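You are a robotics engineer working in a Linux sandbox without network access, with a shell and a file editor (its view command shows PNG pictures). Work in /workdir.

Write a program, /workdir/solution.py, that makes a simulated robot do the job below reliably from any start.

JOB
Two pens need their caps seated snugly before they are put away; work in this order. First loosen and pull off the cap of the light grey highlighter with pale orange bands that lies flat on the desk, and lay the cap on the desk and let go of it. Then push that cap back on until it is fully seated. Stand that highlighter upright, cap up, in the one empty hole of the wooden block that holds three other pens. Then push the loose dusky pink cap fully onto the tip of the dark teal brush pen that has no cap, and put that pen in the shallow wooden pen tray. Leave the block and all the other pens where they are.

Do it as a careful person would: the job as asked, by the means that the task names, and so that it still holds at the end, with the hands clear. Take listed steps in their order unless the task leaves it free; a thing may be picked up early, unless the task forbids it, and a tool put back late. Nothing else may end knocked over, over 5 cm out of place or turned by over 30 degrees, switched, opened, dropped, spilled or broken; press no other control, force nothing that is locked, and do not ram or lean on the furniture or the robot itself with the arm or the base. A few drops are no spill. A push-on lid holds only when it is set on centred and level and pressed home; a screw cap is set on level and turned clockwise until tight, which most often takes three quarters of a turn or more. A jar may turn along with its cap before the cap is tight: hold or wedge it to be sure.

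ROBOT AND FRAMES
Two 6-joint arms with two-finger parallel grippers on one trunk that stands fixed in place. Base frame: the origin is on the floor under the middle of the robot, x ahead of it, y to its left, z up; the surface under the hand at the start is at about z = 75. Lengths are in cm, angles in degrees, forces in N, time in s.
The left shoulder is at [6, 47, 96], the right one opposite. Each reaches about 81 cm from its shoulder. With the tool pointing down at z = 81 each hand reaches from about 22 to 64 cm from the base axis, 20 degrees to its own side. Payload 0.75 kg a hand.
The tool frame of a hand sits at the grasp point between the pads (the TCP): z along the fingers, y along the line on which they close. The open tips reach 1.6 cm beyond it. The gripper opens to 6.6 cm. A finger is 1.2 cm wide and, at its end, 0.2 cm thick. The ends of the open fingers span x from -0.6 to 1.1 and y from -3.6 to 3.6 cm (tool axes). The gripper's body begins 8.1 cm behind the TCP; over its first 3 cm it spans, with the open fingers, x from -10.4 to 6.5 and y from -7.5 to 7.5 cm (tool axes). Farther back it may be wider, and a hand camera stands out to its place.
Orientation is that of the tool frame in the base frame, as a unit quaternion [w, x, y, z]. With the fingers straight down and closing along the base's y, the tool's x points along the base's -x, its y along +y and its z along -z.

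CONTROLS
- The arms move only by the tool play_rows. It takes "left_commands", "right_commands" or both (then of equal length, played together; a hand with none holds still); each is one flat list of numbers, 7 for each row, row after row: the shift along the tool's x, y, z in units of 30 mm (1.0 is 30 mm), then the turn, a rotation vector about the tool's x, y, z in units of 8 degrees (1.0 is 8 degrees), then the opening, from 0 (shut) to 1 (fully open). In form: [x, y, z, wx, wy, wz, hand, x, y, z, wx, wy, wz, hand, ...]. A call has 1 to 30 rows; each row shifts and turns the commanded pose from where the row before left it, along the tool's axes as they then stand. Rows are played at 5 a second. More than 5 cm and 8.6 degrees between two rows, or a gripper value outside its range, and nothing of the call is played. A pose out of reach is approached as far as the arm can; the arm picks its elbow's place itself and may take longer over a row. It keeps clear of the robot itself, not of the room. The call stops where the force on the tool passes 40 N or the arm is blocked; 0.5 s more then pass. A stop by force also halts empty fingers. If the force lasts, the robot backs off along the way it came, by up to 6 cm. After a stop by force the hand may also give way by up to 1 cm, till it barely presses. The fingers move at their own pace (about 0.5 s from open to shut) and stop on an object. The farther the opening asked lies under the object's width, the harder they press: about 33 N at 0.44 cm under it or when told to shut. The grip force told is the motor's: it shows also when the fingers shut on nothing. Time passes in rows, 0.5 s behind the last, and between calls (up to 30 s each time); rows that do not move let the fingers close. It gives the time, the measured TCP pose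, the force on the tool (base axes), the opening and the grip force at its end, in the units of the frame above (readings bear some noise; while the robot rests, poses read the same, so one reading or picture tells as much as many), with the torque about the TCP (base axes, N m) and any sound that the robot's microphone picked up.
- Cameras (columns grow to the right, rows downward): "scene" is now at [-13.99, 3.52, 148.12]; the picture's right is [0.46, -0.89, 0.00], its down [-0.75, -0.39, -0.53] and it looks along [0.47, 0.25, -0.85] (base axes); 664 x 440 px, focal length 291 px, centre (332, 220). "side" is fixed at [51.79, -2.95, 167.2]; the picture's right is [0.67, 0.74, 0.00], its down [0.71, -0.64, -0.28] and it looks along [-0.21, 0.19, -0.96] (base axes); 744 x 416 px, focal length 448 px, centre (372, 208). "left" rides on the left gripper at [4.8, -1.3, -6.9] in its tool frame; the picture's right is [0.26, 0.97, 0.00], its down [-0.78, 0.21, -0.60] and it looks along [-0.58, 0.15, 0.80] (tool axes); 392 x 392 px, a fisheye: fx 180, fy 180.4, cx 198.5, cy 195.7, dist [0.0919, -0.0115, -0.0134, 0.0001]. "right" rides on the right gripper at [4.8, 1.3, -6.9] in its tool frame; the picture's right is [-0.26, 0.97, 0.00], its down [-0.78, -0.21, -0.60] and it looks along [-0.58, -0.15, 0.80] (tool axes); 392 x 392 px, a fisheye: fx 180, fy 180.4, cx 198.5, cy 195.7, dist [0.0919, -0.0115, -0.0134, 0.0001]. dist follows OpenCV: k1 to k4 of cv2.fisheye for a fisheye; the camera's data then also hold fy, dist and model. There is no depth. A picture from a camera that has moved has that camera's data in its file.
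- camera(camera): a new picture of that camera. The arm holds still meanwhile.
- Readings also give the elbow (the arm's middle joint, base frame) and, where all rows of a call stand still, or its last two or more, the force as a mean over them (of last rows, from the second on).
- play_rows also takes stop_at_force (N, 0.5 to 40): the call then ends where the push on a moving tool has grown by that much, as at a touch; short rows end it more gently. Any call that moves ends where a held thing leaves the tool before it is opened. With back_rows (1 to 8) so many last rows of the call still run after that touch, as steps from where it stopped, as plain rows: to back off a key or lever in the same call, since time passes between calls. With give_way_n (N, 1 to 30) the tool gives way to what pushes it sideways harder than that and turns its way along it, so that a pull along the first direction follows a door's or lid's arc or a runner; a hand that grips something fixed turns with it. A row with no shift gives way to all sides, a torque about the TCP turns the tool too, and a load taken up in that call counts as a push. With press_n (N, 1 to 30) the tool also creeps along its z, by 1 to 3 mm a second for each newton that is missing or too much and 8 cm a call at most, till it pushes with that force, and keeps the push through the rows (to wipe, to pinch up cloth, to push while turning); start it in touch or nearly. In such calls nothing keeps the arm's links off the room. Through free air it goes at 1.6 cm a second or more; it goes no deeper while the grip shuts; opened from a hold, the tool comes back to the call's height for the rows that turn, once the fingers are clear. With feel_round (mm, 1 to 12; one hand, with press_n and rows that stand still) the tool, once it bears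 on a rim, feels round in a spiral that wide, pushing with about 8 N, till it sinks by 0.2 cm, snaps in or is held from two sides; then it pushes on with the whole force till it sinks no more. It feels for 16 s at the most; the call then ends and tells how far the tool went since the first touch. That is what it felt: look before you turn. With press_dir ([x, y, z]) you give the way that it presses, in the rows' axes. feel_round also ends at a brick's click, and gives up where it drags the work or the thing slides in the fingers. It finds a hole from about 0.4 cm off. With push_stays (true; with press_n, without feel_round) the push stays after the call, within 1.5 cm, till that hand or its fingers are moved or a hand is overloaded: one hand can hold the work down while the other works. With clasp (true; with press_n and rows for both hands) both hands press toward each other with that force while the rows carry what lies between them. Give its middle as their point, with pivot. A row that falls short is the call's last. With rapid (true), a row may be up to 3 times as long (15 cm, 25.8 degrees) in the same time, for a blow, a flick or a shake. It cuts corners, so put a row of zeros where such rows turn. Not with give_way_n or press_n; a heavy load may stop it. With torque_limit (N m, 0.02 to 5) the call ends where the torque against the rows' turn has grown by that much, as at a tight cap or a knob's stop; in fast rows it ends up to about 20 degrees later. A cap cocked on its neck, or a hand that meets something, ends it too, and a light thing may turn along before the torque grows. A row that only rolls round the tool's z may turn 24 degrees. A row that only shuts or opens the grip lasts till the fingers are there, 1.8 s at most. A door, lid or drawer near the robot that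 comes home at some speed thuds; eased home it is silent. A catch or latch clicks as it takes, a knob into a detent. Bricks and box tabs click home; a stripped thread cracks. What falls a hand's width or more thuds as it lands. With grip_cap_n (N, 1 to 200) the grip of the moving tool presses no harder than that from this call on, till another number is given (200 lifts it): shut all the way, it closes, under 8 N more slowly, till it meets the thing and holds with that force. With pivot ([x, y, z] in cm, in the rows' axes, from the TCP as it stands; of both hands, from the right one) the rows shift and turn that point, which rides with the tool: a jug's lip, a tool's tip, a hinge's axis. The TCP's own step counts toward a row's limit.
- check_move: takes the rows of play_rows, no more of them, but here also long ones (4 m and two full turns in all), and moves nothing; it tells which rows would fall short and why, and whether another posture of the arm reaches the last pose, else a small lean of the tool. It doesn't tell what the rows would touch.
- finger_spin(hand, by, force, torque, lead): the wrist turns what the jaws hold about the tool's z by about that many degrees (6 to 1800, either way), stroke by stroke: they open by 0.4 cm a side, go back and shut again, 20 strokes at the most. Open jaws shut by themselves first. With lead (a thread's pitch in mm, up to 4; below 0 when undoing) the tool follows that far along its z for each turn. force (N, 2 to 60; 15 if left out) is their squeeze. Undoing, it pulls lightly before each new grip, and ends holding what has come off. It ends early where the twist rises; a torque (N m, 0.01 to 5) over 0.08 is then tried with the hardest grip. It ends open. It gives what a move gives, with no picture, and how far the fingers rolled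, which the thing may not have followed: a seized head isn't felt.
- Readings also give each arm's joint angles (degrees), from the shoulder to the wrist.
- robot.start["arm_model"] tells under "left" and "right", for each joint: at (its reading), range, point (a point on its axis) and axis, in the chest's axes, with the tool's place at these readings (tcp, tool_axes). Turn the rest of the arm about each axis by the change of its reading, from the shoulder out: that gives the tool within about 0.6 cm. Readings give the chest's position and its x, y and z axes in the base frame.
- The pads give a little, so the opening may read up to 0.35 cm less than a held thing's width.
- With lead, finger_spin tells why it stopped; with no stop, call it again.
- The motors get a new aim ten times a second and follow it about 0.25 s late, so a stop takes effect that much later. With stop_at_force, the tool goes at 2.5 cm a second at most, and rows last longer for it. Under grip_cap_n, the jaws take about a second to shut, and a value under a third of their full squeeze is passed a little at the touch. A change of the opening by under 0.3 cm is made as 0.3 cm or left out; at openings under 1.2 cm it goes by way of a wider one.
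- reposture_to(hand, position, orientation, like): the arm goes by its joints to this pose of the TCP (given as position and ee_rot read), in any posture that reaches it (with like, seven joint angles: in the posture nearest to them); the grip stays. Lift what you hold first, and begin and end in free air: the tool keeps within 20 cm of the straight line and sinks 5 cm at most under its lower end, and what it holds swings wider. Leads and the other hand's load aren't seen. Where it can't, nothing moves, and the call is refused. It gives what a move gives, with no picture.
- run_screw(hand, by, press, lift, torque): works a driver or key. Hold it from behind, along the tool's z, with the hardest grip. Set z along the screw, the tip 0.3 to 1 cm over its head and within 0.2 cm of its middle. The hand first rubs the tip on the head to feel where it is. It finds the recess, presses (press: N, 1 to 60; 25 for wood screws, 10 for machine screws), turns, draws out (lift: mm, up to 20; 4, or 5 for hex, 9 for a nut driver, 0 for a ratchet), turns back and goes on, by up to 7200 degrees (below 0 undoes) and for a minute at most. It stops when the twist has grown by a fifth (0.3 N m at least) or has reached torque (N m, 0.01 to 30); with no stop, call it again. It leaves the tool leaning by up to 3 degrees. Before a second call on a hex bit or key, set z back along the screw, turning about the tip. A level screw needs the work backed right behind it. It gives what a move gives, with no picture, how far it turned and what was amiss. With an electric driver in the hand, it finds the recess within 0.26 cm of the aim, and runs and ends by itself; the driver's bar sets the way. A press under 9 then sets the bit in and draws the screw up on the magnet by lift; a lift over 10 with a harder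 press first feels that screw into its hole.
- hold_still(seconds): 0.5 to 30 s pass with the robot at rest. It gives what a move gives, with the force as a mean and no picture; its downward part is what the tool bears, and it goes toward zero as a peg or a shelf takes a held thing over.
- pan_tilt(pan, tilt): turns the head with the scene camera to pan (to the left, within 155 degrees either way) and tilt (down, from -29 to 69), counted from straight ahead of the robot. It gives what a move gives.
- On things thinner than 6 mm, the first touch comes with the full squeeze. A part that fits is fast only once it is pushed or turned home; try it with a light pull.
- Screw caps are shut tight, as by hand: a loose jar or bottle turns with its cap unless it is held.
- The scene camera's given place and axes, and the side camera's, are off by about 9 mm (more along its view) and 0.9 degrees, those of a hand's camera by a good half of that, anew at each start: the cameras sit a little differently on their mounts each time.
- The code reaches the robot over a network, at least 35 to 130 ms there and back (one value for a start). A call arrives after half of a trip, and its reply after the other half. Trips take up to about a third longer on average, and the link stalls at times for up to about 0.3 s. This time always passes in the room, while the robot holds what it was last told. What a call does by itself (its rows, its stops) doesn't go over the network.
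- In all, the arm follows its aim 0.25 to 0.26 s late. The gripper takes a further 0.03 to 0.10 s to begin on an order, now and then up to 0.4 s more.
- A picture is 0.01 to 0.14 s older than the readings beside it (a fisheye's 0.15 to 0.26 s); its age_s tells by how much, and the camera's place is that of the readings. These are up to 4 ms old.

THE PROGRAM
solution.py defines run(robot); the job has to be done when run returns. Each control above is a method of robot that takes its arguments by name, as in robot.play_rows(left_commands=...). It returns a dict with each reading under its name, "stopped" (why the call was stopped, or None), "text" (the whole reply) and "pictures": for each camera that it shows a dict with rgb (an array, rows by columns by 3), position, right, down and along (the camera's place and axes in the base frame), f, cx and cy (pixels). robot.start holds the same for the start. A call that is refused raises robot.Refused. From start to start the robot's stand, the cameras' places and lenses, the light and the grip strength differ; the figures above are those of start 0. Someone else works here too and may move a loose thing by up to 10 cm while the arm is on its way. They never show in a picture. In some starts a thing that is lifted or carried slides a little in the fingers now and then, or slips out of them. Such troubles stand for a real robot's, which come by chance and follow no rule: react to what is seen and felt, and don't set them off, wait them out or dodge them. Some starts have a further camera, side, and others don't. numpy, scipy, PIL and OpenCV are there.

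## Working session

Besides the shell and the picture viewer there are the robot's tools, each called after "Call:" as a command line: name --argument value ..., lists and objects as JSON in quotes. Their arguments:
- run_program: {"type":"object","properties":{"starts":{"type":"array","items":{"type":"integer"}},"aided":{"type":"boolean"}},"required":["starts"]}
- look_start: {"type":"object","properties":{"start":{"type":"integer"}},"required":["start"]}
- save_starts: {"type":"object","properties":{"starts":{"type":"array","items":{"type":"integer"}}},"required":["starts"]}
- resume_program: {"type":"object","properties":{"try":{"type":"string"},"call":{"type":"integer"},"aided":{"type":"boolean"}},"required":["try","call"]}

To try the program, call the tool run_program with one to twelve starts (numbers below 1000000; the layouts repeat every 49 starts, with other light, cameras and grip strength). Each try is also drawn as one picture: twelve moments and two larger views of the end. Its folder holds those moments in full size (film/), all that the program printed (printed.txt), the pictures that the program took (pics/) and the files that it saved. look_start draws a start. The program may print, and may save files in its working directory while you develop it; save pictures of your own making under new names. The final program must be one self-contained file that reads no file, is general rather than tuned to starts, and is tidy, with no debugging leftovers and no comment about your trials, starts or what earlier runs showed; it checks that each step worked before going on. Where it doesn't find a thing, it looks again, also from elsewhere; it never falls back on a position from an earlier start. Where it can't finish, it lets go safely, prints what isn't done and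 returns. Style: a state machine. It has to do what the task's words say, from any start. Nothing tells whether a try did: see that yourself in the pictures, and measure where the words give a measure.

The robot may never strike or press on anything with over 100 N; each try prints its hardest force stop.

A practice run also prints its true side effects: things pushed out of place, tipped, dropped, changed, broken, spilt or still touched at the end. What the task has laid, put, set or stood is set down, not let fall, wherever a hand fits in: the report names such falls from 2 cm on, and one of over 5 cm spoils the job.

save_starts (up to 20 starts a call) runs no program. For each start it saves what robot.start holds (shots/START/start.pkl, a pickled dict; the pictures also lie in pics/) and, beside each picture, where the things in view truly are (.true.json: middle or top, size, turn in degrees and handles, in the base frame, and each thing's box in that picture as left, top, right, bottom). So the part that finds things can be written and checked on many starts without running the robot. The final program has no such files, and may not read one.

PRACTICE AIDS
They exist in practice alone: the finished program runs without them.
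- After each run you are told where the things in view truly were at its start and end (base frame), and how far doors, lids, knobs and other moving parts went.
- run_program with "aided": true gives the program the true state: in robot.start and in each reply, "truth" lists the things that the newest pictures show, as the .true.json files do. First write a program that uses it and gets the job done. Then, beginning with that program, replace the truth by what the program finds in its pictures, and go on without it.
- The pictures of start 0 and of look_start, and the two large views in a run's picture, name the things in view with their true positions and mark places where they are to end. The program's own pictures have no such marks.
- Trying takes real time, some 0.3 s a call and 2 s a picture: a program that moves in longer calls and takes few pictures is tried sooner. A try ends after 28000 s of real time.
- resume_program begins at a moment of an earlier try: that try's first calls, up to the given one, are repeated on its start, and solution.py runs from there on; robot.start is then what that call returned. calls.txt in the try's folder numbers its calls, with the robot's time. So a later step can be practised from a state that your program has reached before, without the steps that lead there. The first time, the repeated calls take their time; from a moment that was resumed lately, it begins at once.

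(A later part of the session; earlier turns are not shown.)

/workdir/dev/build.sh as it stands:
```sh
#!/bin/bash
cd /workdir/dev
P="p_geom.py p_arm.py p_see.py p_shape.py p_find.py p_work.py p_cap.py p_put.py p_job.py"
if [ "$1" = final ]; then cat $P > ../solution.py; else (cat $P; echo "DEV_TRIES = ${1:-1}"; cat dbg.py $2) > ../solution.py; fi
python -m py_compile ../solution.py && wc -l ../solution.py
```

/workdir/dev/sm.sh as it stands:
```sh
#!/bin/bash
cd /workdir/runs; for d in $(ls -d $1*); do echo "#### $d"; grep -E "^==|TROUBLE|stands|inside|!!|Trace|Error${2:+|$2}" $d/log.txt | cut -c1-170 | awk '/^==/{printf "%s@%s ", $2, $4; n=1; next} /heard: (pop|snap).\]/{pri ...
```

Call:
run_program --starts '[54,57,58,59,60,61,62,63]' --aided true

```text
start 54: the program ran to its end; ended at 736 s after 342 calls; force stops 0; side effects: none; picture: runs/035_start54/film.png
truly, at the start (base frame, cm): apricot highlighter middle [54.2, -8.0, 75.6], turned -90.0 degrees; marker stand's hole top [52.0, -0.9, 75.4], turned -90.0 degrees; rose brush pen middle [54.1, 18.0, 75.5], turned -90.0 degrees; pen tray top [33.0, 21.0, 75.5], turned -90.0 degrees; sky pen cap middle [40.0, 25.4, 76.1], turned -90.0 degrees; plum pen cap middle [40.2, 27.5, 76.1], turned -90.0 degrees; cocoa pen cap middle [40.1, 23.4, 76.1], turned -90.0 degrees; coral pen cap middle [40.1, 29.5, 76.1], turned -90.0 degrees; mist pen cap middle [40.2, 21.3, 76.1], turned -90.0 degrees; moss pen cap middle [40.0, 31.6, 76.1], turned -90.0 degrees; brick pen cap middle [40.0, 19.3, 76.1], turned -90.0 degrees; plum brush pen middle [32.7, 27.5, 76.0], turned -90.0 degrees; sky brush pen middle [32.5, 25.4, 76.0], turned -90.0 degrees; cocoa brush pen middle [32.6, 23.4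, 76.0], turned -90.0 degrees; coral brush pen middle [32.6, 29.5, 76.0], turned -90.0 degrees; mist brush pen middle [32.7, 21.3, 76.0], turned -90.0 degrees
truly, at the end (base frame, cm): apricot highlighter middle [52.0, -0.9, 81.6], turned -9.0 degrees; marker stand's hole top [51.9, -0.9, 75.4], turned -90.0 degrees; rose brush pen middle [33.9, 13.2, 76.1], turned -72.0 degrees; pen tray top [33.0, 21.0, 75.5], turned -90.0 degrees; moss brush pen middle [32.5, 31.6, 76.0], turned -90.0 degrees; coral brush pen middle [32.6, 29.5, 76.0], turned -90.0 degrees; moss pen cap middle [40.0, 31.6, 76.1], turned -90.0 degrees; plum brush pen middle [32.7, 27.5, 76.0], turned -90.0 degrees; coral pen cap middle [40.1, 29.5, 76.1], turned -90.0 degrees; sky brush pen middle [32.5, 25.4, 76.0], turned -90.0 degrees; plum pen cap middle [40.2, 27.5, 76.1], turned -90.0 degrees; cocoa brush pen middle [32.6, 23.4, 76.0], turned -90.0 degrees; sky pen cap middle [40.0, 25.4, 76.1], turned -90.0 degrees; eraser middle [25.0, -23.0, 75.6], turned -90.0 degrees; mist brush pen middle [32.7, 21.3, 76.0], turned -90.0 degrees; cocoa pen cap middle [40.1, 23.4, 76.1], turned -90.0 degrees
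truly, parts that move: print key slides from 0 (shut) to 2 (open) mm: -0 at the start, -0 to -0 on the way, -0 at the end; label printer's power key slides from 0 (shut) to 2 (open) mm: -0 at the start, -0 to -0 on the way, -0 at the end; cassette flap turns from 0 (shut) to 110 (open) degrees: -0 at the start, -0 to -0 on the way, -0 at the end

start 57: the program ran to its end; ended at 729 s after 326 calls; force stops 0; side effects: none; picture: runs/035_start57/film.png
truly, at the start (base frame, cm): apricot highlighter middle [54.2, -8.0, 75.6], turned -90.0 degrees; marker stand's hole top [52.0, -0.9, 75.4], turned -90.0 degrees; rose brush pen middle [54.1, 18.0, 75.5], turned -90.0 degrees; pen tray top [33.0, 21.0, 75.5], turned -90.0 degrees; mist pen cap middle [40.2, 21.3, 76.1], turned -90.0 degrees; cocoa pen cap middle [40.1, 23.4, 76.1], turned -90.0 degrees; brick pen cap middle [40.0, 19.3, 76.1], turned -90.0 degrees; mist brush pen middle [32.7, 21.3, 76.0], turned -90.0 degrees; sky pen cap middle [40.0, 25.4, 76.1], turned -90.0 degrees; cocoa brush pen middle [32.6, 23.4, 76.0], turned -90.0 degrees; brick brush pen middle [32.5, 19.3, 76.0], turned -90.0 degrees; sky brush pen middle [32.5, 25.4, 76.0], turned -90.0 degrees; pen tray middle [33.0, 21.0, 75.8], turned -90.0 degrees; plum pen cap middle [40.2, 27.5, 76.1], turned -90.0 degrees; plum brush pen middle [32.7, 27.5, 76.0], turned -90.0 degrees; black fineliner cap middle [51.9, 6.9, 87.2], turned 0.0 degrees
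truly, at the end (base frame, cm): apricot highlighter middle [52.0, -1.0, 81.6], turned -73.0 degrees; marker stand's hole top [52.0, -0.9, 75.4], turned -90.0 degrees; rose brush pen middle [33.6, 13.4, 76.0], turned -70.0 degrees; pen tray top [33.0, 21.0, 75.5], turned -90.0 degrees; moss brush pen middle [32.5, 31.6, 76.0], turned -90.0 degrees; coral brush pen middle [32.6, 29.5, 76.0], turned -90.0 degrees; moss pen cap middle [40.0, 31.6, 76.1], turned -90.0 degrees; plum brush pen middle [32.7, 27.5, 76.0], turned -90.0 degrees; coral pen cap middle [40.1, 29.5, 76.1], turned -90.0 degrees; sky brush pen middle [32.5, 25.4, 76.0], turned -90.0 degrees; plum pen cap middle [40.2, 27.5, 76.1], turned -90.0 degrees; cocoa brush pen middle [32.6, 23.4, 76.0], turned -90.0 degrees; sky pen cap middle [40.0, 25.4, 76.1], turned -90.0 degrees; eraser middle [25.0, -23.0, 75.6], turned -90.0 degrees; mist brush pen middle [32.7, 21.3, 76.0], turned -90.0 degrees; cocoa pen cap middle [40.1, 23.4, 76.1], turned -90.0 degrees
truly, parts that move: print key slides from 0 (shut) to 2 (open) mm: -0 at the start, -0 to -0 on the way, -0 at the end; label printer's power key slides from 0 (shut) to 2 (open) mm: -0 at the start, -0 to -0 on the way, -0 at the end; cassette flap turns from 0 (shut) to 110 (open) degrees: -0 at the start, -0 to -0 on the way, -0 at the end

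start 58: the program ran to its end; ended at 725 s after 320 calls; force stops 0; side effects: none; picture: runs/035_start58/film.png
truly, at the start (base frame, cm): apricot highlighter middle [54.2, -3.0, 75.6], turned -90.0 degrees; marker stand's hole top [52.0, 4.1, 75.4], turned -90.0 degrees; rose brush pen middle [54.0, 23.0, 75.5], turned -90.0 degrees; pen tray top [33.0, 26.0, 75.5], turned -90.0 degrees; blush highlighter cap middle [51.9, 6.7, 87.2], turned 0.0 degrees; eraser middle [25.0, -18.0, 75.6], turned -90.0 degrees; sky pen cap middle [40.0, 30.4, 76.1], turned -90.0 degrees; sky brush pen middle [32.5, 30.4, 76.0], turned -90.0 degrees; plum brush pen middle [32.7, 32.5, 76.0], turned -90.0 degrees; plum pen cap middle [40.2, 32.5, 76.1], turned -90.0 degrees; cocoa pen cap middle [40.1, 28.4, 76.1], turned -90.0 degrees; cocoa brush pen middle [32.6, 28.4, 76.0], turned -90.0 degrees; coral pen cap middle [40.1, 34.5, 76.1], turned -90.0 degrees; coral brush pen middle [32.6, 34.5, 76.0], turned -90.0 degrees; mist brush pen middle [32.7, 26.3, 76.0], turned -90.0 degrees; mist pen cap middle [40.2, 26.3, 76.1], turned -90.0 degrees
truly, at the end (base frame, cm): apricot highlighter middle [52.4, 4.0, 81.6], turned -84.0 degrees; marker stand's hole top [52.3, 3.9, 75.4], turned -88.0 degrees; rose brush pen middle [33.6, 18.3, 76.1], turned -109.0 degrees; pen tray top [33.0, 26.0, 75.5], turned -90.0 degrees; moss brush pen middle [32.5, 36.6, 76.0], turned -90.0 degrees; coral brush pen middle [32.6, 34.5, 76.0], turned -90.0 degrees; plum brush pen middle [32.7, 32.5, 76.0], turned -90.0 degrees; moss pen cap middle [40.0, 36.6, 76.1], turned -90.0 degrees; sky brush pen middle [32.5, 30.4, 76.0], turned -90.0 degrees; coral pen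 cap middle [40.1, 34.5, 76.1], turned -90.0 degrees; cocoa brush pen middle [32.6, 28.4, 76.0], turned -90.0 degrees; plum pen cap middle [40.2, 32.5, 76.1], turned -90.0 degrees; sky pen cap middle [40.0, 30.4, 76.1], turned -90.0 degrees; mist brush pen middle [32.7, 26.3, 76.0], turned -90.0 degrees; cocoa pen cap middle [40.1, 28.4, 76.1], turned -90.0 degrees; pen tray middle [33.0, 26.0, 75.8], turned -90.0 degrees
truly, parts that move: print key slides from 0 (shut) to 2 (open) mm: -0 at the start, -0 to -0 on the way, -0 at the end; label printer's power key slides from 0 (shut) to 2 (open) mm: -0 at the start, -0 to -0 on the way, -0 at the end; cassette flap turns from 0 (shut) to 110 (open) degrees: -0 at the start, -0 to -0 on the way, -0 at the end

start 59: the program ran to its end; ended at 722 s after 336 calls; force stops 0; side effects: none; picture: runs/035_start59/film.png
truly, at the start (base frame, cm): apricot highlighter middle [54.2, -13.0, 75.6], turned -90.0 degrees; marker stand's hole top [52.0, -5.9, 75.4], turned -90.0 degrees; rose brush pen middle [54.0, 13.0, 75.5], turned -90.0 degrees; pen tray top [33.0, 16.0, 75.5], turned -90.0 degrees; sky pen cap middle [40.0, 20.4, 76.1], turned -90.0 degrees; cocoa pen cap middle [40.1, 18.4, 76.1], turned -90.0 degrees; plum pen cap middle [40.2, 22.5, 76.1], turned -90.0 degrees; sky brush pen middle [32.5, 20.4, 76.0], turned -90.0 degrees; cocoa brush pen middle [32.6, 18.4, 76.0], turned -90.0 degrees; plum brush pen middle [32.7, 22.5, 76.0], turned -90.0 degrees; mist pen cap middle [40.2, 16.3, 76.1], turned -90.0 degrees; mist brush pen middle [32.7, 16.3, 76.0], turned -90.0 degrees; coral pen cap middle [40.1, 24.5, 76.1], turned -90.0 degrees; black fineliner cap middle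 [51.9, 1.9, 87.2], turned 0.0 degrees; coral brush pen middle [32.6, 24.5, 76.0], turned -90.0 degrees; brick pen cap middle [40.0, 14.3, 76.1], turned -90.0 degrees
truly, at the end (base frame, cm): apricot highlighter middle [52.2, -6.0, 81.6], turned -8.0 degrees; marker stand's hole top [52.1, -5.9, 75.4], turned -89.0 degrees; rose brush pen middle [33.6, 9.0, 76.1], turned -70.0 degrees; pen tray top [33.0, 16.0, 75.5], turned -90.0 degrees; moss brush pen middle [32.5, 26.6, 76.0], turned -90.0 degrees; eraser middle [25.0, -28.0, 75.6], turned -90.0 degrees; coral brush pen middle [32.6, 24.5, 76.0], turned -90.0 degrees; moss pen cap middle [40.0, 26.6, 76.1], turned -90.0 degrees; plum brush pen middle [32.7, 22.5, 76.0], turned -90.0 degrees; coral pen cap middle [40.1, 24.5, 76.1], turned -90.0 degrees; sky brush pen middle [32.5, 20.4, 76.0], turned -90.0 degrees; plum pen cap middle [40.2, 22.5, 76.1], turned -90.0 degrees; cocoa brush pen middle [32.6, 18.4, 76.0], turned -90.0 degrees; sky pen cap middle [40.0, 20.4, 76.1], turned -90.0 degrees; bookmark ribbon middle [51.9, 36.1, 75.1], its own corners [[55.2, 36.6, 75.6], [55.0, 37.5, 75.6], [48.6, 35.6, 75.0], [48.9, 34.8, 75.0]], 100% lying open; mist brush pen middle [32.7, 16.3, 76.0], turned -90.0 degrees
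truly, parts that move: print key slides from 0 (shut) to 2 (open) mm: -0 at the start, -0 to -0 on the way, -0 at the end; label printer's power key slides from 0 (shut) to 2 (open) mm: -0 at the start, -0 to -0 on the way, -0 at the end; cassette flap turns from 0 (shut) to 110 (open) degrees: -0 at the start, -0 to -0 on the way, -0 at the end

start 60: the program ran to its end; ended at 696 s after 310 calls; force stops 0; side effects: none; picture: runs/035_start60/film.png
truly, at the start (base frame, cm): apricot highlighter middle [54.2, -8.0, 75.6], turned -90.0 degrees; marker stand's hole top [52.0, -0.9, 75.4], turned -90.0 degrees; rose brush pen middle [54.1, 18.0, 75.5], turned -90.0 degrees; pen tray top [33.0, 21.0, 75.5], turned -90.0 degrees; plum pen cap middle [40.2, 27.5, 76.1], turned -90.0 degrees; coral pen cap middle [40.1, 29.5, 76.1], turned -90.0 degrees; sky pen cap middle [40.0, 25.4, 76.1], turned -90.0 degrees; moss pen cap middle [40.0, 31.6, 76.1], turned -90.0 degrees; cocoa pen cap middle [40.1, 23.4, 76.1], turned -90.0 degrees; mist pen cap middle [40.2, 21.3, 76.1], turned -90.0 degrees; brick pen cap middle [40.0, 19.3, 76.1], turned -90.0 degrees; plum brush pen middle [32.7, 27.5, 76.0], turned -90.0 degrees; coral brush pen middle [32.6, 29.5, 76.0], turned -90.0 degrees; sky brush pen middle [32.5, 25.4, 76.0], turned -90.0 degrees; moss brush pen middle [32.5, 31.6, 76.0], turned -90.0 degrees; cocoa brush pen middle [32.6, 23.4, 76.0], turned -90.0 degrees
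truly, at the end (base frame, cm): apricot highlighter middle [52.0, -0.9, 81.6], turned -10.0 degrees; marker stand's hole top [51.9, -0.9, 75.4], turned -90.0 degrees; rose brush pen middle [33.4, 14.1, 76.1], turned -70.0 degrees; pen tray top [33.0, 21.0, 75.5], turned -90.0 degrees; moss brush pen middle [32.5, 31.6, 76.0], turned -90.0 degrees; coral brush pen middle [32.6, 29.5, 76.0], turned -90.0 degrees; moss pen cap middle [40.0, 31.6, 76.1], turned -90.0 degrees; plum brush pen middle [32.7, 27.5, 76.0], turned -90.0 degrees; coral pen cap middle [40.1, 29.5, 76.1], turned -90.0 degrees; sky brush pen middle [32.5, 25.4, 76.0], turned -90.0 degrees; plum pen cap middle [40.2, 27.5, 76.1], turned -90.0 degrees; cocoa brush pen middle [32.6, 23.4, 76.0], turned -90.0 degrees; sky pen cap middle [40.0, 25.4, 76.1], turned -90.0 degrees; eraser middle [25.0, -23.0, 75.6], turned -90.0 degrees; mist brush pen middle [32.7, 21.3, 76.0], turned -90.0 degrees; cocoa pen cap middle [40.1, 23.4, 76.1], turned -90.0 degrees
truly, parts that move: print key slides from 0 (shut) to 2 (open) mm: -0 at the start, -0 to -0 on the way, -0 at the end; label printer's power key slides from 0 (shut) to 2 (open) mm: -0 at the start, -0 to -0 on the way, -0 at the end; cassette flap turns from 0 (shut) to 110 (open) degrees: -0 at the start, -0 to -0 on the way, -0 at the end

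start 61: the program ran to its end; ended at 681 s after 307 calls; force stops 0; side effects: none; picture: runs/035_start61/film.png
truly, at the start (base frame, cm): apricot highlighter middle [54.2, -3.0, 75.6], turned -90.0 degrees; marker stand's hole top [52.0, 4.1, 75.4], turned -90.0 degrees; rose brush pen middle [54.0, 23.0, 75.5], turned -90.0 degrees; pen tray top [33.0, 26.0, 75.5], turned -90.0 degrees; black fineliner cap middle [51.9, 11.9, 87.2], turned 0.0 degrees; sepia fineliner cap middle [51.9, 9.3, 87.2], turned 0.0 degrees; blush highlighter cap middle [51.9, 6.7, 87.2], turned 0.0 degrees; rose pen cap middle [35.6, 7.0, 75.6], turned -90.0 degrees; brick brush pen middle [32.5, 24.3, 76.0], turned -90.0 degrees; brick pen cap middle [40.0, 24.3, 76.1], turned -90.0 degrees; mist brush pen middle [32.7, 26.3, 76.0], turned -90.0 degrees; mist pen cap middle [40.2, 26.3, 76.1], turned -90.0 degrees; cocoa brush pen middle [32.6, 28.4, 76.0], turned -90.0 degrees; cocoa pen cap middle [40.1, 28.4, 76.1], turned -90.0 degrees; pen tray middle [33.0, 26.0, 75.8], turned -90.0 degrees; sky brush pen middle [32.5, 30.4, 76.0], turned -90.0 degrees
truly, at the end (base frame, cm): apricot highlighter middle [52.0, 4.0, 81.6], turned -10.0 degrees; marker stand's hole top [52.0, 4.0, 75.4], turned -90.0 degrees; rose brush pen middle [33.5, 18.8, 76.1], turned -72.0 degrees; pen tray top [33.0, 26.0, 75.5], turned -90.0 degrees; moss brush pen middle [32.5, 36.6, 76.0], turned -90.0 degrees; coral brush pen middle [32.6, 34.5, 76.0], turned -90.0 degrees; plum brush pen middle [32.6, 32.5, 76.0], turned -90.0 degrees; sky brush pen middle [32.4, 30.4, 76.0], turned -90.0 degrees; moss pen cap middle [40.0, 36.6, 76.1], turned -90.0 degrees;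 coral pen cap middle [40.1, 34.5, 76.1], turned -90.0 degrees; cocoa brush pen middle [32.5, 28.4, 76.0], turned -90.0 degrees; plum pen cap middle [40.2, 32.5, 76.1], turned -90.0 degrees; sky pen cap middle [40.0, 30.4, 76.1], turned -90.0 degrees; mist brush pen middle [32.6, 26.3, 76.0], turned -90.0 degrees; cocoa pen cap middle [40.1, 28.4, 76.1], turned -90.0 degrees; pen tray middle [33.0, 26.0, 75.8], turned -90.0 degrees
truly, parts that move: print key slides from 0 (shut) to 2 (open) mm: -0 at the start, -0 to -0 on the way, -0 at the end; label printer's power key slides from 0 (shut) to 2 (open) mm: -0 at the start, -0 to -0 on the way, -0 at the end; cassette flap turns from 0 (shut) to 110 (open) degrees: -0 at the start, -0 to -0 on the way, -0 at the end

start 62: the program ran to its end; ended at 715 s after 321 calls; force stops 0; side effects: none; picture: runs/035_start62/film.png
truly, at the start (base frame, cm): apricot highlighter middle [54.2, -13.0, 75.6], turned -90.0 degrees; marker stand's hole top [52.0, -5.9, 75.4], turned -90.0 degrees; rose brush pen middle [54.0, 13.0, 75.5], turned -90.0 degrees; pen tray top [33.0, 16.0, 75.5], turned -90.0 degrees; sky pen cap middle [40.0, 20.4, 76.1], turned -90.0 degrees; cocoa pen cap middle [40.1, 18.4, 76.1], turned -90.0 degrees; black fineliner cap middle [51.9, 1.9, 87.2], turned 0.0 degrees; mist pen cap middle [40.2, 16.3, 76.1], turned -90.0 degrees; plum pen cap middle [40.2, 22.5, 76.1], turned -90.0 degrees; cocoa brush pen middle [32.6, 18.4, 76.0], turned -90.0 degrees; sky brush pen middle [32.5, 20.4, 76.0], turned -90.0 degrees; mist brush pen middle [32.7, 16.3, 76.0], turned -90.0 degrees; plum brush pen middle [32.7, 22.5, 76.0], turned -90.0 degrees; brick pen cap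 middle [40.0, 14.3, 76.1], turned -90.0 degrees; coral pen cap middle [40.1, 24.5, 76.1], turned -90.0 degrees; brick brush pen middle [32.5, 14.3, 76.0], turned -90.0 degrees
truly, at the end (base frame, cm): apricot highlighter middle [52.0, -6.0, 81.6], turned -6.0 degrees; marker stand's hole top [52.0, -5.9, 75.4], turned -90.0 degrees; rose brush pen middle [32.5, 8.3, 76.1], turned 108.0 degrees; pen tray top [33.0, 16.0, 75.5], turned -90.0 degrees; eraser middle [25.0, -28.0, 75.6], turned -90.0 degrees; moss brush pen middle [32.5, 26.6, 76.0], turned -90.0 degrees; coral brush pen middle [32.6, 24.5, 76.0], turned -90.0 degrees; moss pen cap middle [40.0, 26.6, 76.1], turned -90.0 degrees; plum brush pen middle [32.7, 22.5, 76.0], turned -90.0 degrees; coral pen cap middle [40.1, 24.5, 76.1], turned -90.0 degrees; sky brush pen middle [32.5, 20.4, 76.0], turned -90.0 degrees; plum pen cap middle [40.2, 22.5, 76.1], turned -90.0 degrees; cocoa brush pen middle [32.6, 18.4, 76.0], turned -90.0 degrees; bookmark ribbon middle [51.9, 36.1, 75.1], its own corners [[55.2, 36.6, 75.6], [55.0, 37.4, 75.6], [48.6, 35.6, 75.0], [48.9, 34.8, 75.0]], 100% lying open; sky pen cap middle [40.0, 20.4, 76.1], turned -90.0 degrees; mist brush pen middle [32.7, 16.3, 76.0], turned -90.0 degrees
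truly, parts that move: print key slides from 0 (shut) to 2 (open) mm: -0 at the start, -0 to -0 on the way, -0 at the end; label printer's power key slides from 0 (shut) to 2 (open) mm: -0 at the start, -0 to -0 on the way, -0 at the end; cassette flap turns from 0 (shut) to 110 (open) degrees: -0 at the start, -0 to -0 on the way, -0 at the end

start 63: the program ran to its end; ended at 797 s after 369 calls; force stops 0; side effects: none; picture: runs/035_start63/film.png
truly, at the start (base frame, cm): apricot highlighter middle [54.2, -8.0, 75.6], turned -90.0 degrees; marker stand's hole top [52.0, -0.9, 75.4], turned -90.0 degrees; rose brush pen middle [54.0, 18.0, 75.5], turned -90.0 degrees; pen tray top [33.0, 21.0, 75.5], turned -90.0 degrees; black fineliner cap middle [51.9, 6.9, 87.2], turned 0.0 degrees; brick pen cap middle [40.0, 19.3, 76.1], turned -90.0 degrees; sepia fineliner cap middle [51.9, 4.3, 87.2], turned 0.0 degrees; mist pen cap middle [40.2, 21.3, 76.1], turned -90.0 degrees; cocoa pen cap middle [40.1, 23.4, 76.1], turned -90.0 degrees; brick brush pen middle [32.5, 19.3, 76.0], turned -90.0 degrees; mist brush pen middle [32.7, 21.3, 76.0], turned -90.0 degrees; sky pen cap middle [40.0, 25.4, 76.1], turned -90.0 degrees; cocoa brush pen middle [32.6, 23.4, 76.0], turned -90.0 degrees; pen tray middle [33.0, 21.0, 75.8], turned -90.0 degrees; sky brush pen middle [32.5, 25.4, 76.0], turned -90.0 degrees; plum pen cap middle [40.2, 27.5, 76.1], turned -90.0 degrees
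truly, at the end (base frame, cm): apricot highlighter middle [52.0, -0.7, 81.6], turned 27.0 degrees; marker stand's hole top [51.9, -0.8, 75.4], turned -90.0 degrees; rose brush pen middle [33.5, 13.5, 76.1], turned -70.0 degrees; pen tray top [33.0, 21.0, 75.5], turned -90.0 degrees; moss brush pen middle [32.5, 31.6, 76.0], turned -90.0 degrees; coral brush pen middle [32.6, 29.5, 76.0], turned -90.0 degrees; moss pen cap middle [40.0, 31.6, 76.1], turned -90.0 degrees; plum brush pen middle [32.7, 27.5, 76.0], turned -90.0 degrees; coral pen cap middle [40.1, 29.5, 76.1], turned -90.0 degrees; sky brush pen middle [32.5, 25.4, 76.0], turned -90.0 degrees; plum pen cap middle [40.2, 27.5, 76.1], turned -90.0 degrees; cocoa brush pen middle [32.6, 23.4, 76.0], turned -90.0 degrees; sky pen cap middle [40.0, 25.4, 76.1], turned -90.0 degrees; eraser middle [25.0, -23.0, 75.6], turned -90.0 degrees; mist brush pen middle [32.7, 21.3, 76.0], turned -90.0 degrees; cocoa pen cap middle [40.1, 23.4, 76.1], turned -90.0 degrees
truly, parts that move: print key slides from 0 (shut) to 2 (open) mm: -0 at the start, -0 to -0 on the way, -0 at the end; label printer's power key slides from 0 (shut) to 2 (open) mm: -0 at the start, -0 to -0 on the way, -0 at the end; cassette flap turns from 0 (shut) to 110 (open) degrees: -0 at the start, -0 to -0 on the way, -0 at the end; planner cover turns from 0 (shut) to 180 (open) degrees: 177.9 at the start, 177.9 to 177.9 on the way, 177.9 at the end
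cap_brush: a move ended early: it led out of reach
```

```bash
cd /workdir/dev; ./sm.sh 035 | cut -c1-260
```

```text
#### 035_start54
prepare@0 survey@4 uncap@6 pop' lay_cap@60 recap@79 snap stand@133 
  stands 173 held 0.06 [-0.09 -0.22  0.02]
  stands 194 free 0.53 [ 0.04  0.08 -0.02]
clear@194 survey@197 cap_brush@199 
  TROUBLE 233 the left arm cannot reach that far
snap put_in_tray@309 
  inside None [0.35 0.5 ] true [33.9, 13.2, 76.1] y-72.0 t90
clear@332 survey@333 review@335 inspect@335 
  stands 339 free 0.62 [ 0.16  0.02 -0.01]
  stands 340 free 0.61 [ 0.24 -0.02  0.02]
clear@340 
#### 035_start57
prepare@0 survey@4 uncap@6 pop' lay_cap@56 recap@74 snap stand@145 
  stands 183 held 0.07 [-0.13  0.24 -0.01]
  stands 204 free 0.61 [0.08 0.02 0.05]
clear@204 survey@207 cap_brush@209 snap put_in_tray@291 
  inside None [0.82 0.47] true [33.6, 13.4, 76.0] y-70.0 t90
clear@316 survey@317 review@319 inspect@319 
  stands 323 free 0.62 [0.11 0.07 0.03]
  stands 324 free 0.6 [ 0.15 -0.08  0.07]
clear@324 
#### 035_start58
prepare@0 survey@4 uncap@6 pop' lay_cap@59 recap@77 snap stand@141 
  stands 180 held 0.02 [ 0.11 -0.02 -0.05]
  stands 205 free 0.63 [ 0.06  0.07 -0.04]
clear@205 survey@209 cap_brush@211 snap put_in_tray@285 
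  inside None [0.78 0.84] true [33.6, 18.3, 76.1] y-109.0 t90
clear@310 survey@311 review@313 inspect@313 
  stands 317 free 0.6 [ 0.13  0.04 -0.01]
  stands 318 free 0.6 [ 0.12  0.02 -0.05]
clear@318 
#### 035_start59
prepare@0 survey@4 uncap@6 pop' lay_cap@60 recap@80 snap stand@152 
  stands 192 held 0.04 [ 0.26 -0.08 -0.06]
  stands 216 free 0.58 [ 0.14 -0.08  0.  ]
clear@216 survey@220 cap_brush@222 snap put_in_tray@303 
  inside None [0.76 0.84] true [33.6, 9.0, 76.1] y-70.0 t90
clear@326 survey@327 review@329 inspect@329 
  stands 333 free 0.64 [ 0.19 -0.16  0.04]
  stands 334 free 0.64 [ 0.15 -0.12 -0.02]
clear@334 
#### 035_start60
prepare@0 survey@4 uncap@6 pop' lay_cap@58 recap@77 snap stand@138 
  stands 177 held 0.06 [ 0.06  0.01 -0.02]
  stands 197 free 0.61 [-0.01 -0.03  0.04]
clear@197 survey@200 cap_brush@202 snap put_in_tray@277 
  inside None [0.84 1.07] true [33.4, 14.1, 76.1] y-70.0 t90
clear@300 survey@301 review@303 inspect@303 
  stands 307 free 0.64 [0.06 0.02 0.05]
  stands 308 free 0.63 [0.04 0.04 0.01]
clear@308 
#### 035_start61
prepare@0 survey@5 uncap@7 pop' lay_cap@61 recap@81 snap stand@134 
  stands 173 held 0.03 [-0.16  0.11  0.03]
  stands 198 free 0.58 [ 0.1  -0.06 -0.  ]
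clear@198 survey@202 cap_brush@204 snap put_in_tray@276 
  inside None [0.77 0.97] true [33.5, 18.8, 76.1] y-72.0 t90
clear@297 survey@298 review@300 inspect@300 
  stands 304 free 0.6 [ 0.4  -0.17  0.05]
  stands 305 free 0.61 [ 0.13 -0.04  0.01]
clear@305 
#### 035_start62
prepare@0 survey@4 uncap@6 pop' lay_cap@56 recap@75 snap stand@133 
  stands 172 held 0.08 [ 0.19  0.14 -0.06]
  stands 204 free 0.59 [ 0.08 -0.08  0.05]
clear@204 survey@207 cap_brush@209 
  TROUBLE 242 the left arm cannot reach that far
  TROUBLE 242 the left arm cannot reach that far
snap put_in_tray@287 
  inside None [0.65 0.94] true [32.5, 8.3, 76.1] y108.0 t90
clear@310 survey@312 review@314 inspect@314 
  stands 318 free 0.61 [ 0.12 -0.08  0.04]
  stands 319 free 0.62 [ 0.09 -0.09  0.05]
clear@319 
#### 035_start63
prepare@0 survey@5 uncap@7 pop' lay_cap@59 recap@76 snap stand@125 
  stands 163 held 0.05 [-0.09  0.03  0.02]
  stands 188 free 0.63 [0.1  0.13 0.02]
clear@188 survey@191 cap_brush@193 
  !! SHORT 219 right hand : row 7 (row 7: the arm would meet the robot's body; short by 0.4 cm and 0.0 degrees)
  TROUBLE 221 a move ended early: it led out of reach
recover@221 clear@240 survey@240 cap_brush@242 snap put_in_tray@335 
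  inside None [0.65 0.55] true [33.5, 13.5, 76.1] y-70.0 t90
clear@359 survey@360 review@362 inspect@362 
  stands 366 free 0.62 [0.08 0.12 0.03]
  stands 367 free 0.62 [ 0.08  0.14 -0.01]
clear@367 
```

```bash
cd /workdir/runs/035_start63; awk '/^== cap_brush call 193/,/^== clear call 240/' log.txt | cut -c1-220 | head -90
```

```text
== cap_brush call 193 t 392.7 cpu 46
   travel 195 l to [53.51 19.29 83.38] err [-0.03 -0.    0.66] margin 18 [25. 52. 49. 13. 84. 23.]
   SEE 196 cap_brush - brush_pen match 0.6 0.89
   look 196 [0.91]
      l w 5.48 bias [-0.76  0.08  0.03] [-0.17 -1.48 -0.17]
  recognised brush pen False [55.26 17.78 75.5 ] hd 180.0 el -0.0 true [54.0, 18.0, 75.5] y-90.0 t90
  pinch brush pen left 9.9 hold at -2.20 y 0.00 deep -0.00 lean 10.0 yaw 0.0 roll 10
   move 198 l err [-0.06 -0.03  0.17] 0.4deg at [52.29 18.36 79.12]
   SEE 199 cap_brush l brush_pen seen 0.45 0.91
   look 199 [0.9]
      l w 4.49 bias [-1.02 -0.    0.01] [-0.06 -0.38 -0.27]
   move 201 l err [-0.19  0.01  0.12] 0.4deg at [52.13 18.04 76.9 ]
   SEE 202 cap_brush l brush_pen seen 0.45 0.90
   look 202 [0.89]
      l w 2.77 bias [-1.09 -0.05 -0.07] [-0.02  0.02 -0.28]
   move 204 l err [ 0.06 -0.03  0.25] 0.4deg at [52.37 17.95 76.74]
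   move 205 l err [ 0.1  -0.09  0.35] 0.4deg at [52.41 17.7  75.75]
   move 208 l err [-0.06  0.01  0.11] 0.2deg at [52.28 17.85 80.19]
   SEE 209 cap_brush l brush_pen held 0.25 0.78
   look 209 [0.7]
      l w 0.89 bias [-1.09 -0.05 -0.07] [-0.02  0.02 -0.28] hold at -2.20 y -0.01 deep 0.09 lean 9.7 yaw -0.1 true [54.0, 18.0, 80.1] y-90.0 t90
   travel 212 r to [36.28  2.06 83.64] err [-0.02  0.19  0.84] margin 26 [ 68.  44.  67. -30.  61. -98.]
   SEE 213 cap_brush - pink_cap match 0.6 0.89
   look 213 [0.88]
      r w 5.48 bias [0.89 0.34 0.09] [-0.46  1.12 -0.71]
  recognised pink cap False [35.39  2.61 75.64] hd 178.1 el -0.0 true [35.6, 2.0, 75.6] y-90.0 t91
  pinch pink cap right 18.4 hold at 2.80 y 0.00 deep -0.00 lean 28.0 yaw 0.0 roll 0
   move 216 r err [-0.16  0.2   0.24] 0.3deg at [34.82  2.82 79.37]
   SEE 217 cap_brush r pink_cap seen 0.45 0.91
   look 217 [0.89]
      r w 4.46 bias [ 1.02 -0.06 -0.08] [ 0.22  0.28 -1.08]
  !! SHORT 219 right hand : row 7 (row 7: the arm would meet the robot's body; short by 0.4 cm and 0.0 degrees)
  TROUBLE 221 a move ended early: it led out of reach
== recover call 221 t 451.8 cpu 48
   move 223 r err [ 0.03 -0.12 -0.82] 0.5deg at [32.72  2.8  81.39]
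   travel 225 r to [ 29.65 -42.    98.85] err [ 0.37  0.09 -0.48] margin 48 [ 12. -19. 122.  -0.  78.  12.]
  place [32.9 42.  75.5] hd 180.0 el 0.0
   travel 226 l to [35.1  42.01 79.09] err [-0.37  0.08 -0.6 ] margin 34 [  9.  18. 124.   2.  49.   7.]
   move 227 l err [-0.27  0.05 -0.38] 0.9deg at [34.83 42.05 77.29]
   move 228 l err [ 0.   -0.05 -0.01] 0.1deg at [35.1  41.96 77.22]
   move 229 l err [-0.27  0.06 -0.3 ] 0.8deg at [34.83 42.06 76.47]
   move 230 l err [-0.25  0.04 -0.35] 0.8deg at [34.85 42.05 75.97]
   move 231 l err [-0.34  0.06 -0.25] 0.8deg at [34.76 42.06 75.62]
   move 232 l err [-0.18  0.05  0.14] 0.8deg at [34.92 42.05 75.56]
   move 233 l err [-0.13  0.06  0.53] 0.5deg at [34.97 42.06 75.51]
  rests brush pen -0.05
   move 236 l err [-0.4   0.12 -0.61] 1.2deg at [34.58 42.42 78.02]
   move 238 l err [-0.42  0.08 -0.54] 1.0deg at [34.18 42.49 80.46]
   SEE 239 recover - brush_pen match 0.6 0.91
   look 239 [0.91]
      l w 5.48 bias [-0.02  0.04  0.05] [-0.05 -0.02 -0.14]
  recognised brush pen False [37.87 41.96 75.5 ] hd 179.7 el -0.0 true [37.8, 42.1, 75.5] y-90.0 t90
   travel 240 l to [29.65 42.   98.85] err [ 0.11  0.05 -0.45] margin 48 [ 12. -19. 122.   0.  78.  11.]
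== clear call 240 t 501.3 cpu 49
```

View /workdir/runs/035_start63/film.png

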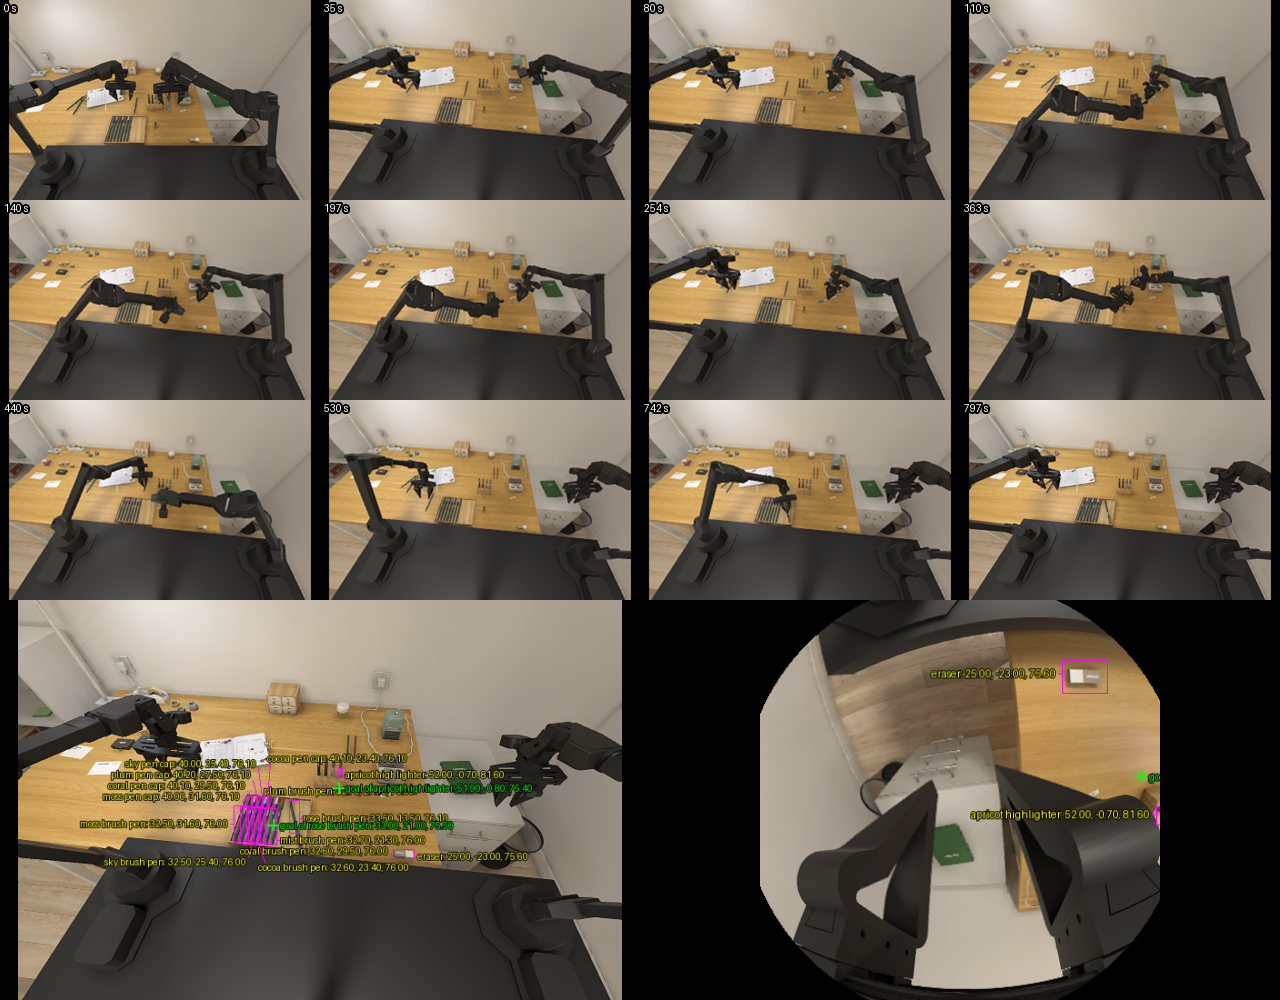

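```bash
cd /workdir/runs; grep -l "robot's body" 0[2-3]*/log.txt | while read f; do echo $f; grep -B6 "robot's body" $f | grep -E "pinch|SHORT|travel|==" | cut -c1-200; done; ls -d 0[2-3]* | wc -l; grep -h "pinch pink cap" 03*/log.txt | awk '{print $4, "lean", $14, "roll", $18}' | sort | uniq -c
```

```text
023_start14/log.txt
  pinch pink cap right 20.0 hold at 2.80 y 0.00 deep -0.00 lean 28.0 yaw 0.0 roll 0
  !! SHORT 226 right hand : row 8 (row 8: the arm would meet the robot's body; short by 0.5 cm and 0.0 degrees)
  !! SHORT 227 right hand : row 1 (row 1: the arm would meet the robot's body; short by 1.1 cm and 1.0 degrees)
  !! SHORT 229 right hand : row 1 (row 1: the arm would meet the robot's body; short by 1.5 cm and 1.0 degrees)
  !! SHORT 230 right hand : row 1 (row 1: the arm would meet the robot's body; short by 2.2 cm and 2.0 degrees)
  !! SHORT 231 right hand : row 1 (row 1: the arm would meet the robot's body; short by 2.8 cm and 3.0 degrees)
  pinch pink cap right 20.0 hold at 2.80 y 0.00 deep -0.00 lean 28.0 yaw 0.0 roll 0
  !! SHORT 278 right hand : row 1 (row 1: the arm would meet the robot's body; short by 0.7 cm and 1.0 degrees)
  !! SHORT 279 right hand : row 1 (row 1: the arm would meet the robot's body; short by 1.8 cm and 1.0 degrees)
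  !! SHORT 281 right hand : row 1 (row 1: the arm would meet the robot's body; short by 2.5 cm and 2.0 degrees)
  !! SHORT 282 right hand : row 1 (row 1: the arm would meet the robot's body; short by 1.7 cm and 2.0 degrees)
   travel 322 r to [35.29 -0.22 83.64] err [-0.17 -0.57 -2.01] margin 29 [ 68.  41.  77. -31.  56. -97.]
  pinch pink cap right 20.0 hold at 2.80 y 0.00 deep -0.00 lean 28.0 yaw 0.0 roll 0
  !! SHORT 325 right hand : row 9 (row 9: the arm would meet the robot's body; short by 0.6 cm and 1.0 degrees)
   travel 367 r to [35.29 -0.22 83.64] err [-0.33 -0.49 -1.74] margin 29 [ 68.  41.  78. -31.  56. -96.]
  pinch pink cap right 20.0 hold at 2.80 y 0.00 deep -0.00 lean 28.0 yaw 0.0 roll 0
  !! SHORT 370 right hand : row 9 (row 9: the arm would meet the robot's body; short by 0.4 cm and 0.0 degrees)
  !! SHORT 374 right hand : row 1 (row 1: the arm would meet the robot's body; short by 0.3 cm and 0.0 degrees)
  !! SHORT 375 right hand : row 1 (row 1: the arm would meet the robot's body; short by 2.8 cm and 3.0 degrees)
  !! SHORT 377 right hand : row 1 (row 1: the arm would meet the robot's body; short by 1.7 cm and 2.0 degrees)
023_start23/log.txt
  !! SHORT 231 right hand : row 1 (row 1: the arm would meet the robot's body; short by 1.2 cm and 1.0 degrees)
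  !! SHORT 232 right hand : row 1 (row 1: the arm would meet the robot's body; short by 0.8 cm and 1.0 degrees)
032_start39/log.txt
   travel 31 l to [ 29.94 -11.9   87.5 ] err [0.28 0.18 0.19] margin 23 [  81.   43.   82.  -88.   43. -141.]
  !! SHORT 35 left hand : row 8 (row 8: the arm would meet the robot's body; short by 0.5 cm and 1.0 degrees)
035_start63/log.txt
  pinch pink cap right 18.4 hold at 2.80 y 0.00 deep -0.00 lean 28.0 yaw 0.0 roll 0
  !! SHORT 219 right hand : row 7 (row 7: the arm would meet the robot's body; short by 0.4 cm and 0.0 degrees)
96
      1 left lean 10.0 roll 0
      2 left lean 20.0 roll 0
      4 right lean 10.0 roll 0
     20 right lean 20.0 roll 0
      1 right lean 28.0 roll -10
     15 right lean 28.0 roll 0
```

```bash
cd /workdir/dev; ./build.sh final; cp ../solution.py final_v2.py; mkdir -p bak5; cp p_*.py bak5/; grep -nE "open\(|pickle|truth|start [0-9]|trial|debug|TODO" ../solution.py; python -m pyflakes ../solution.py 2>&1 | head; grep -n "print(" ../solution.py
```

```text
1970 ../solution.py
python3.13: No module named pyflakes
1781:                print(f"{state}: {trouble}")
1966:        print("Not done:", "; ".join(self.STEPS[step] for step in self.todo) or "take the hands away")
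```

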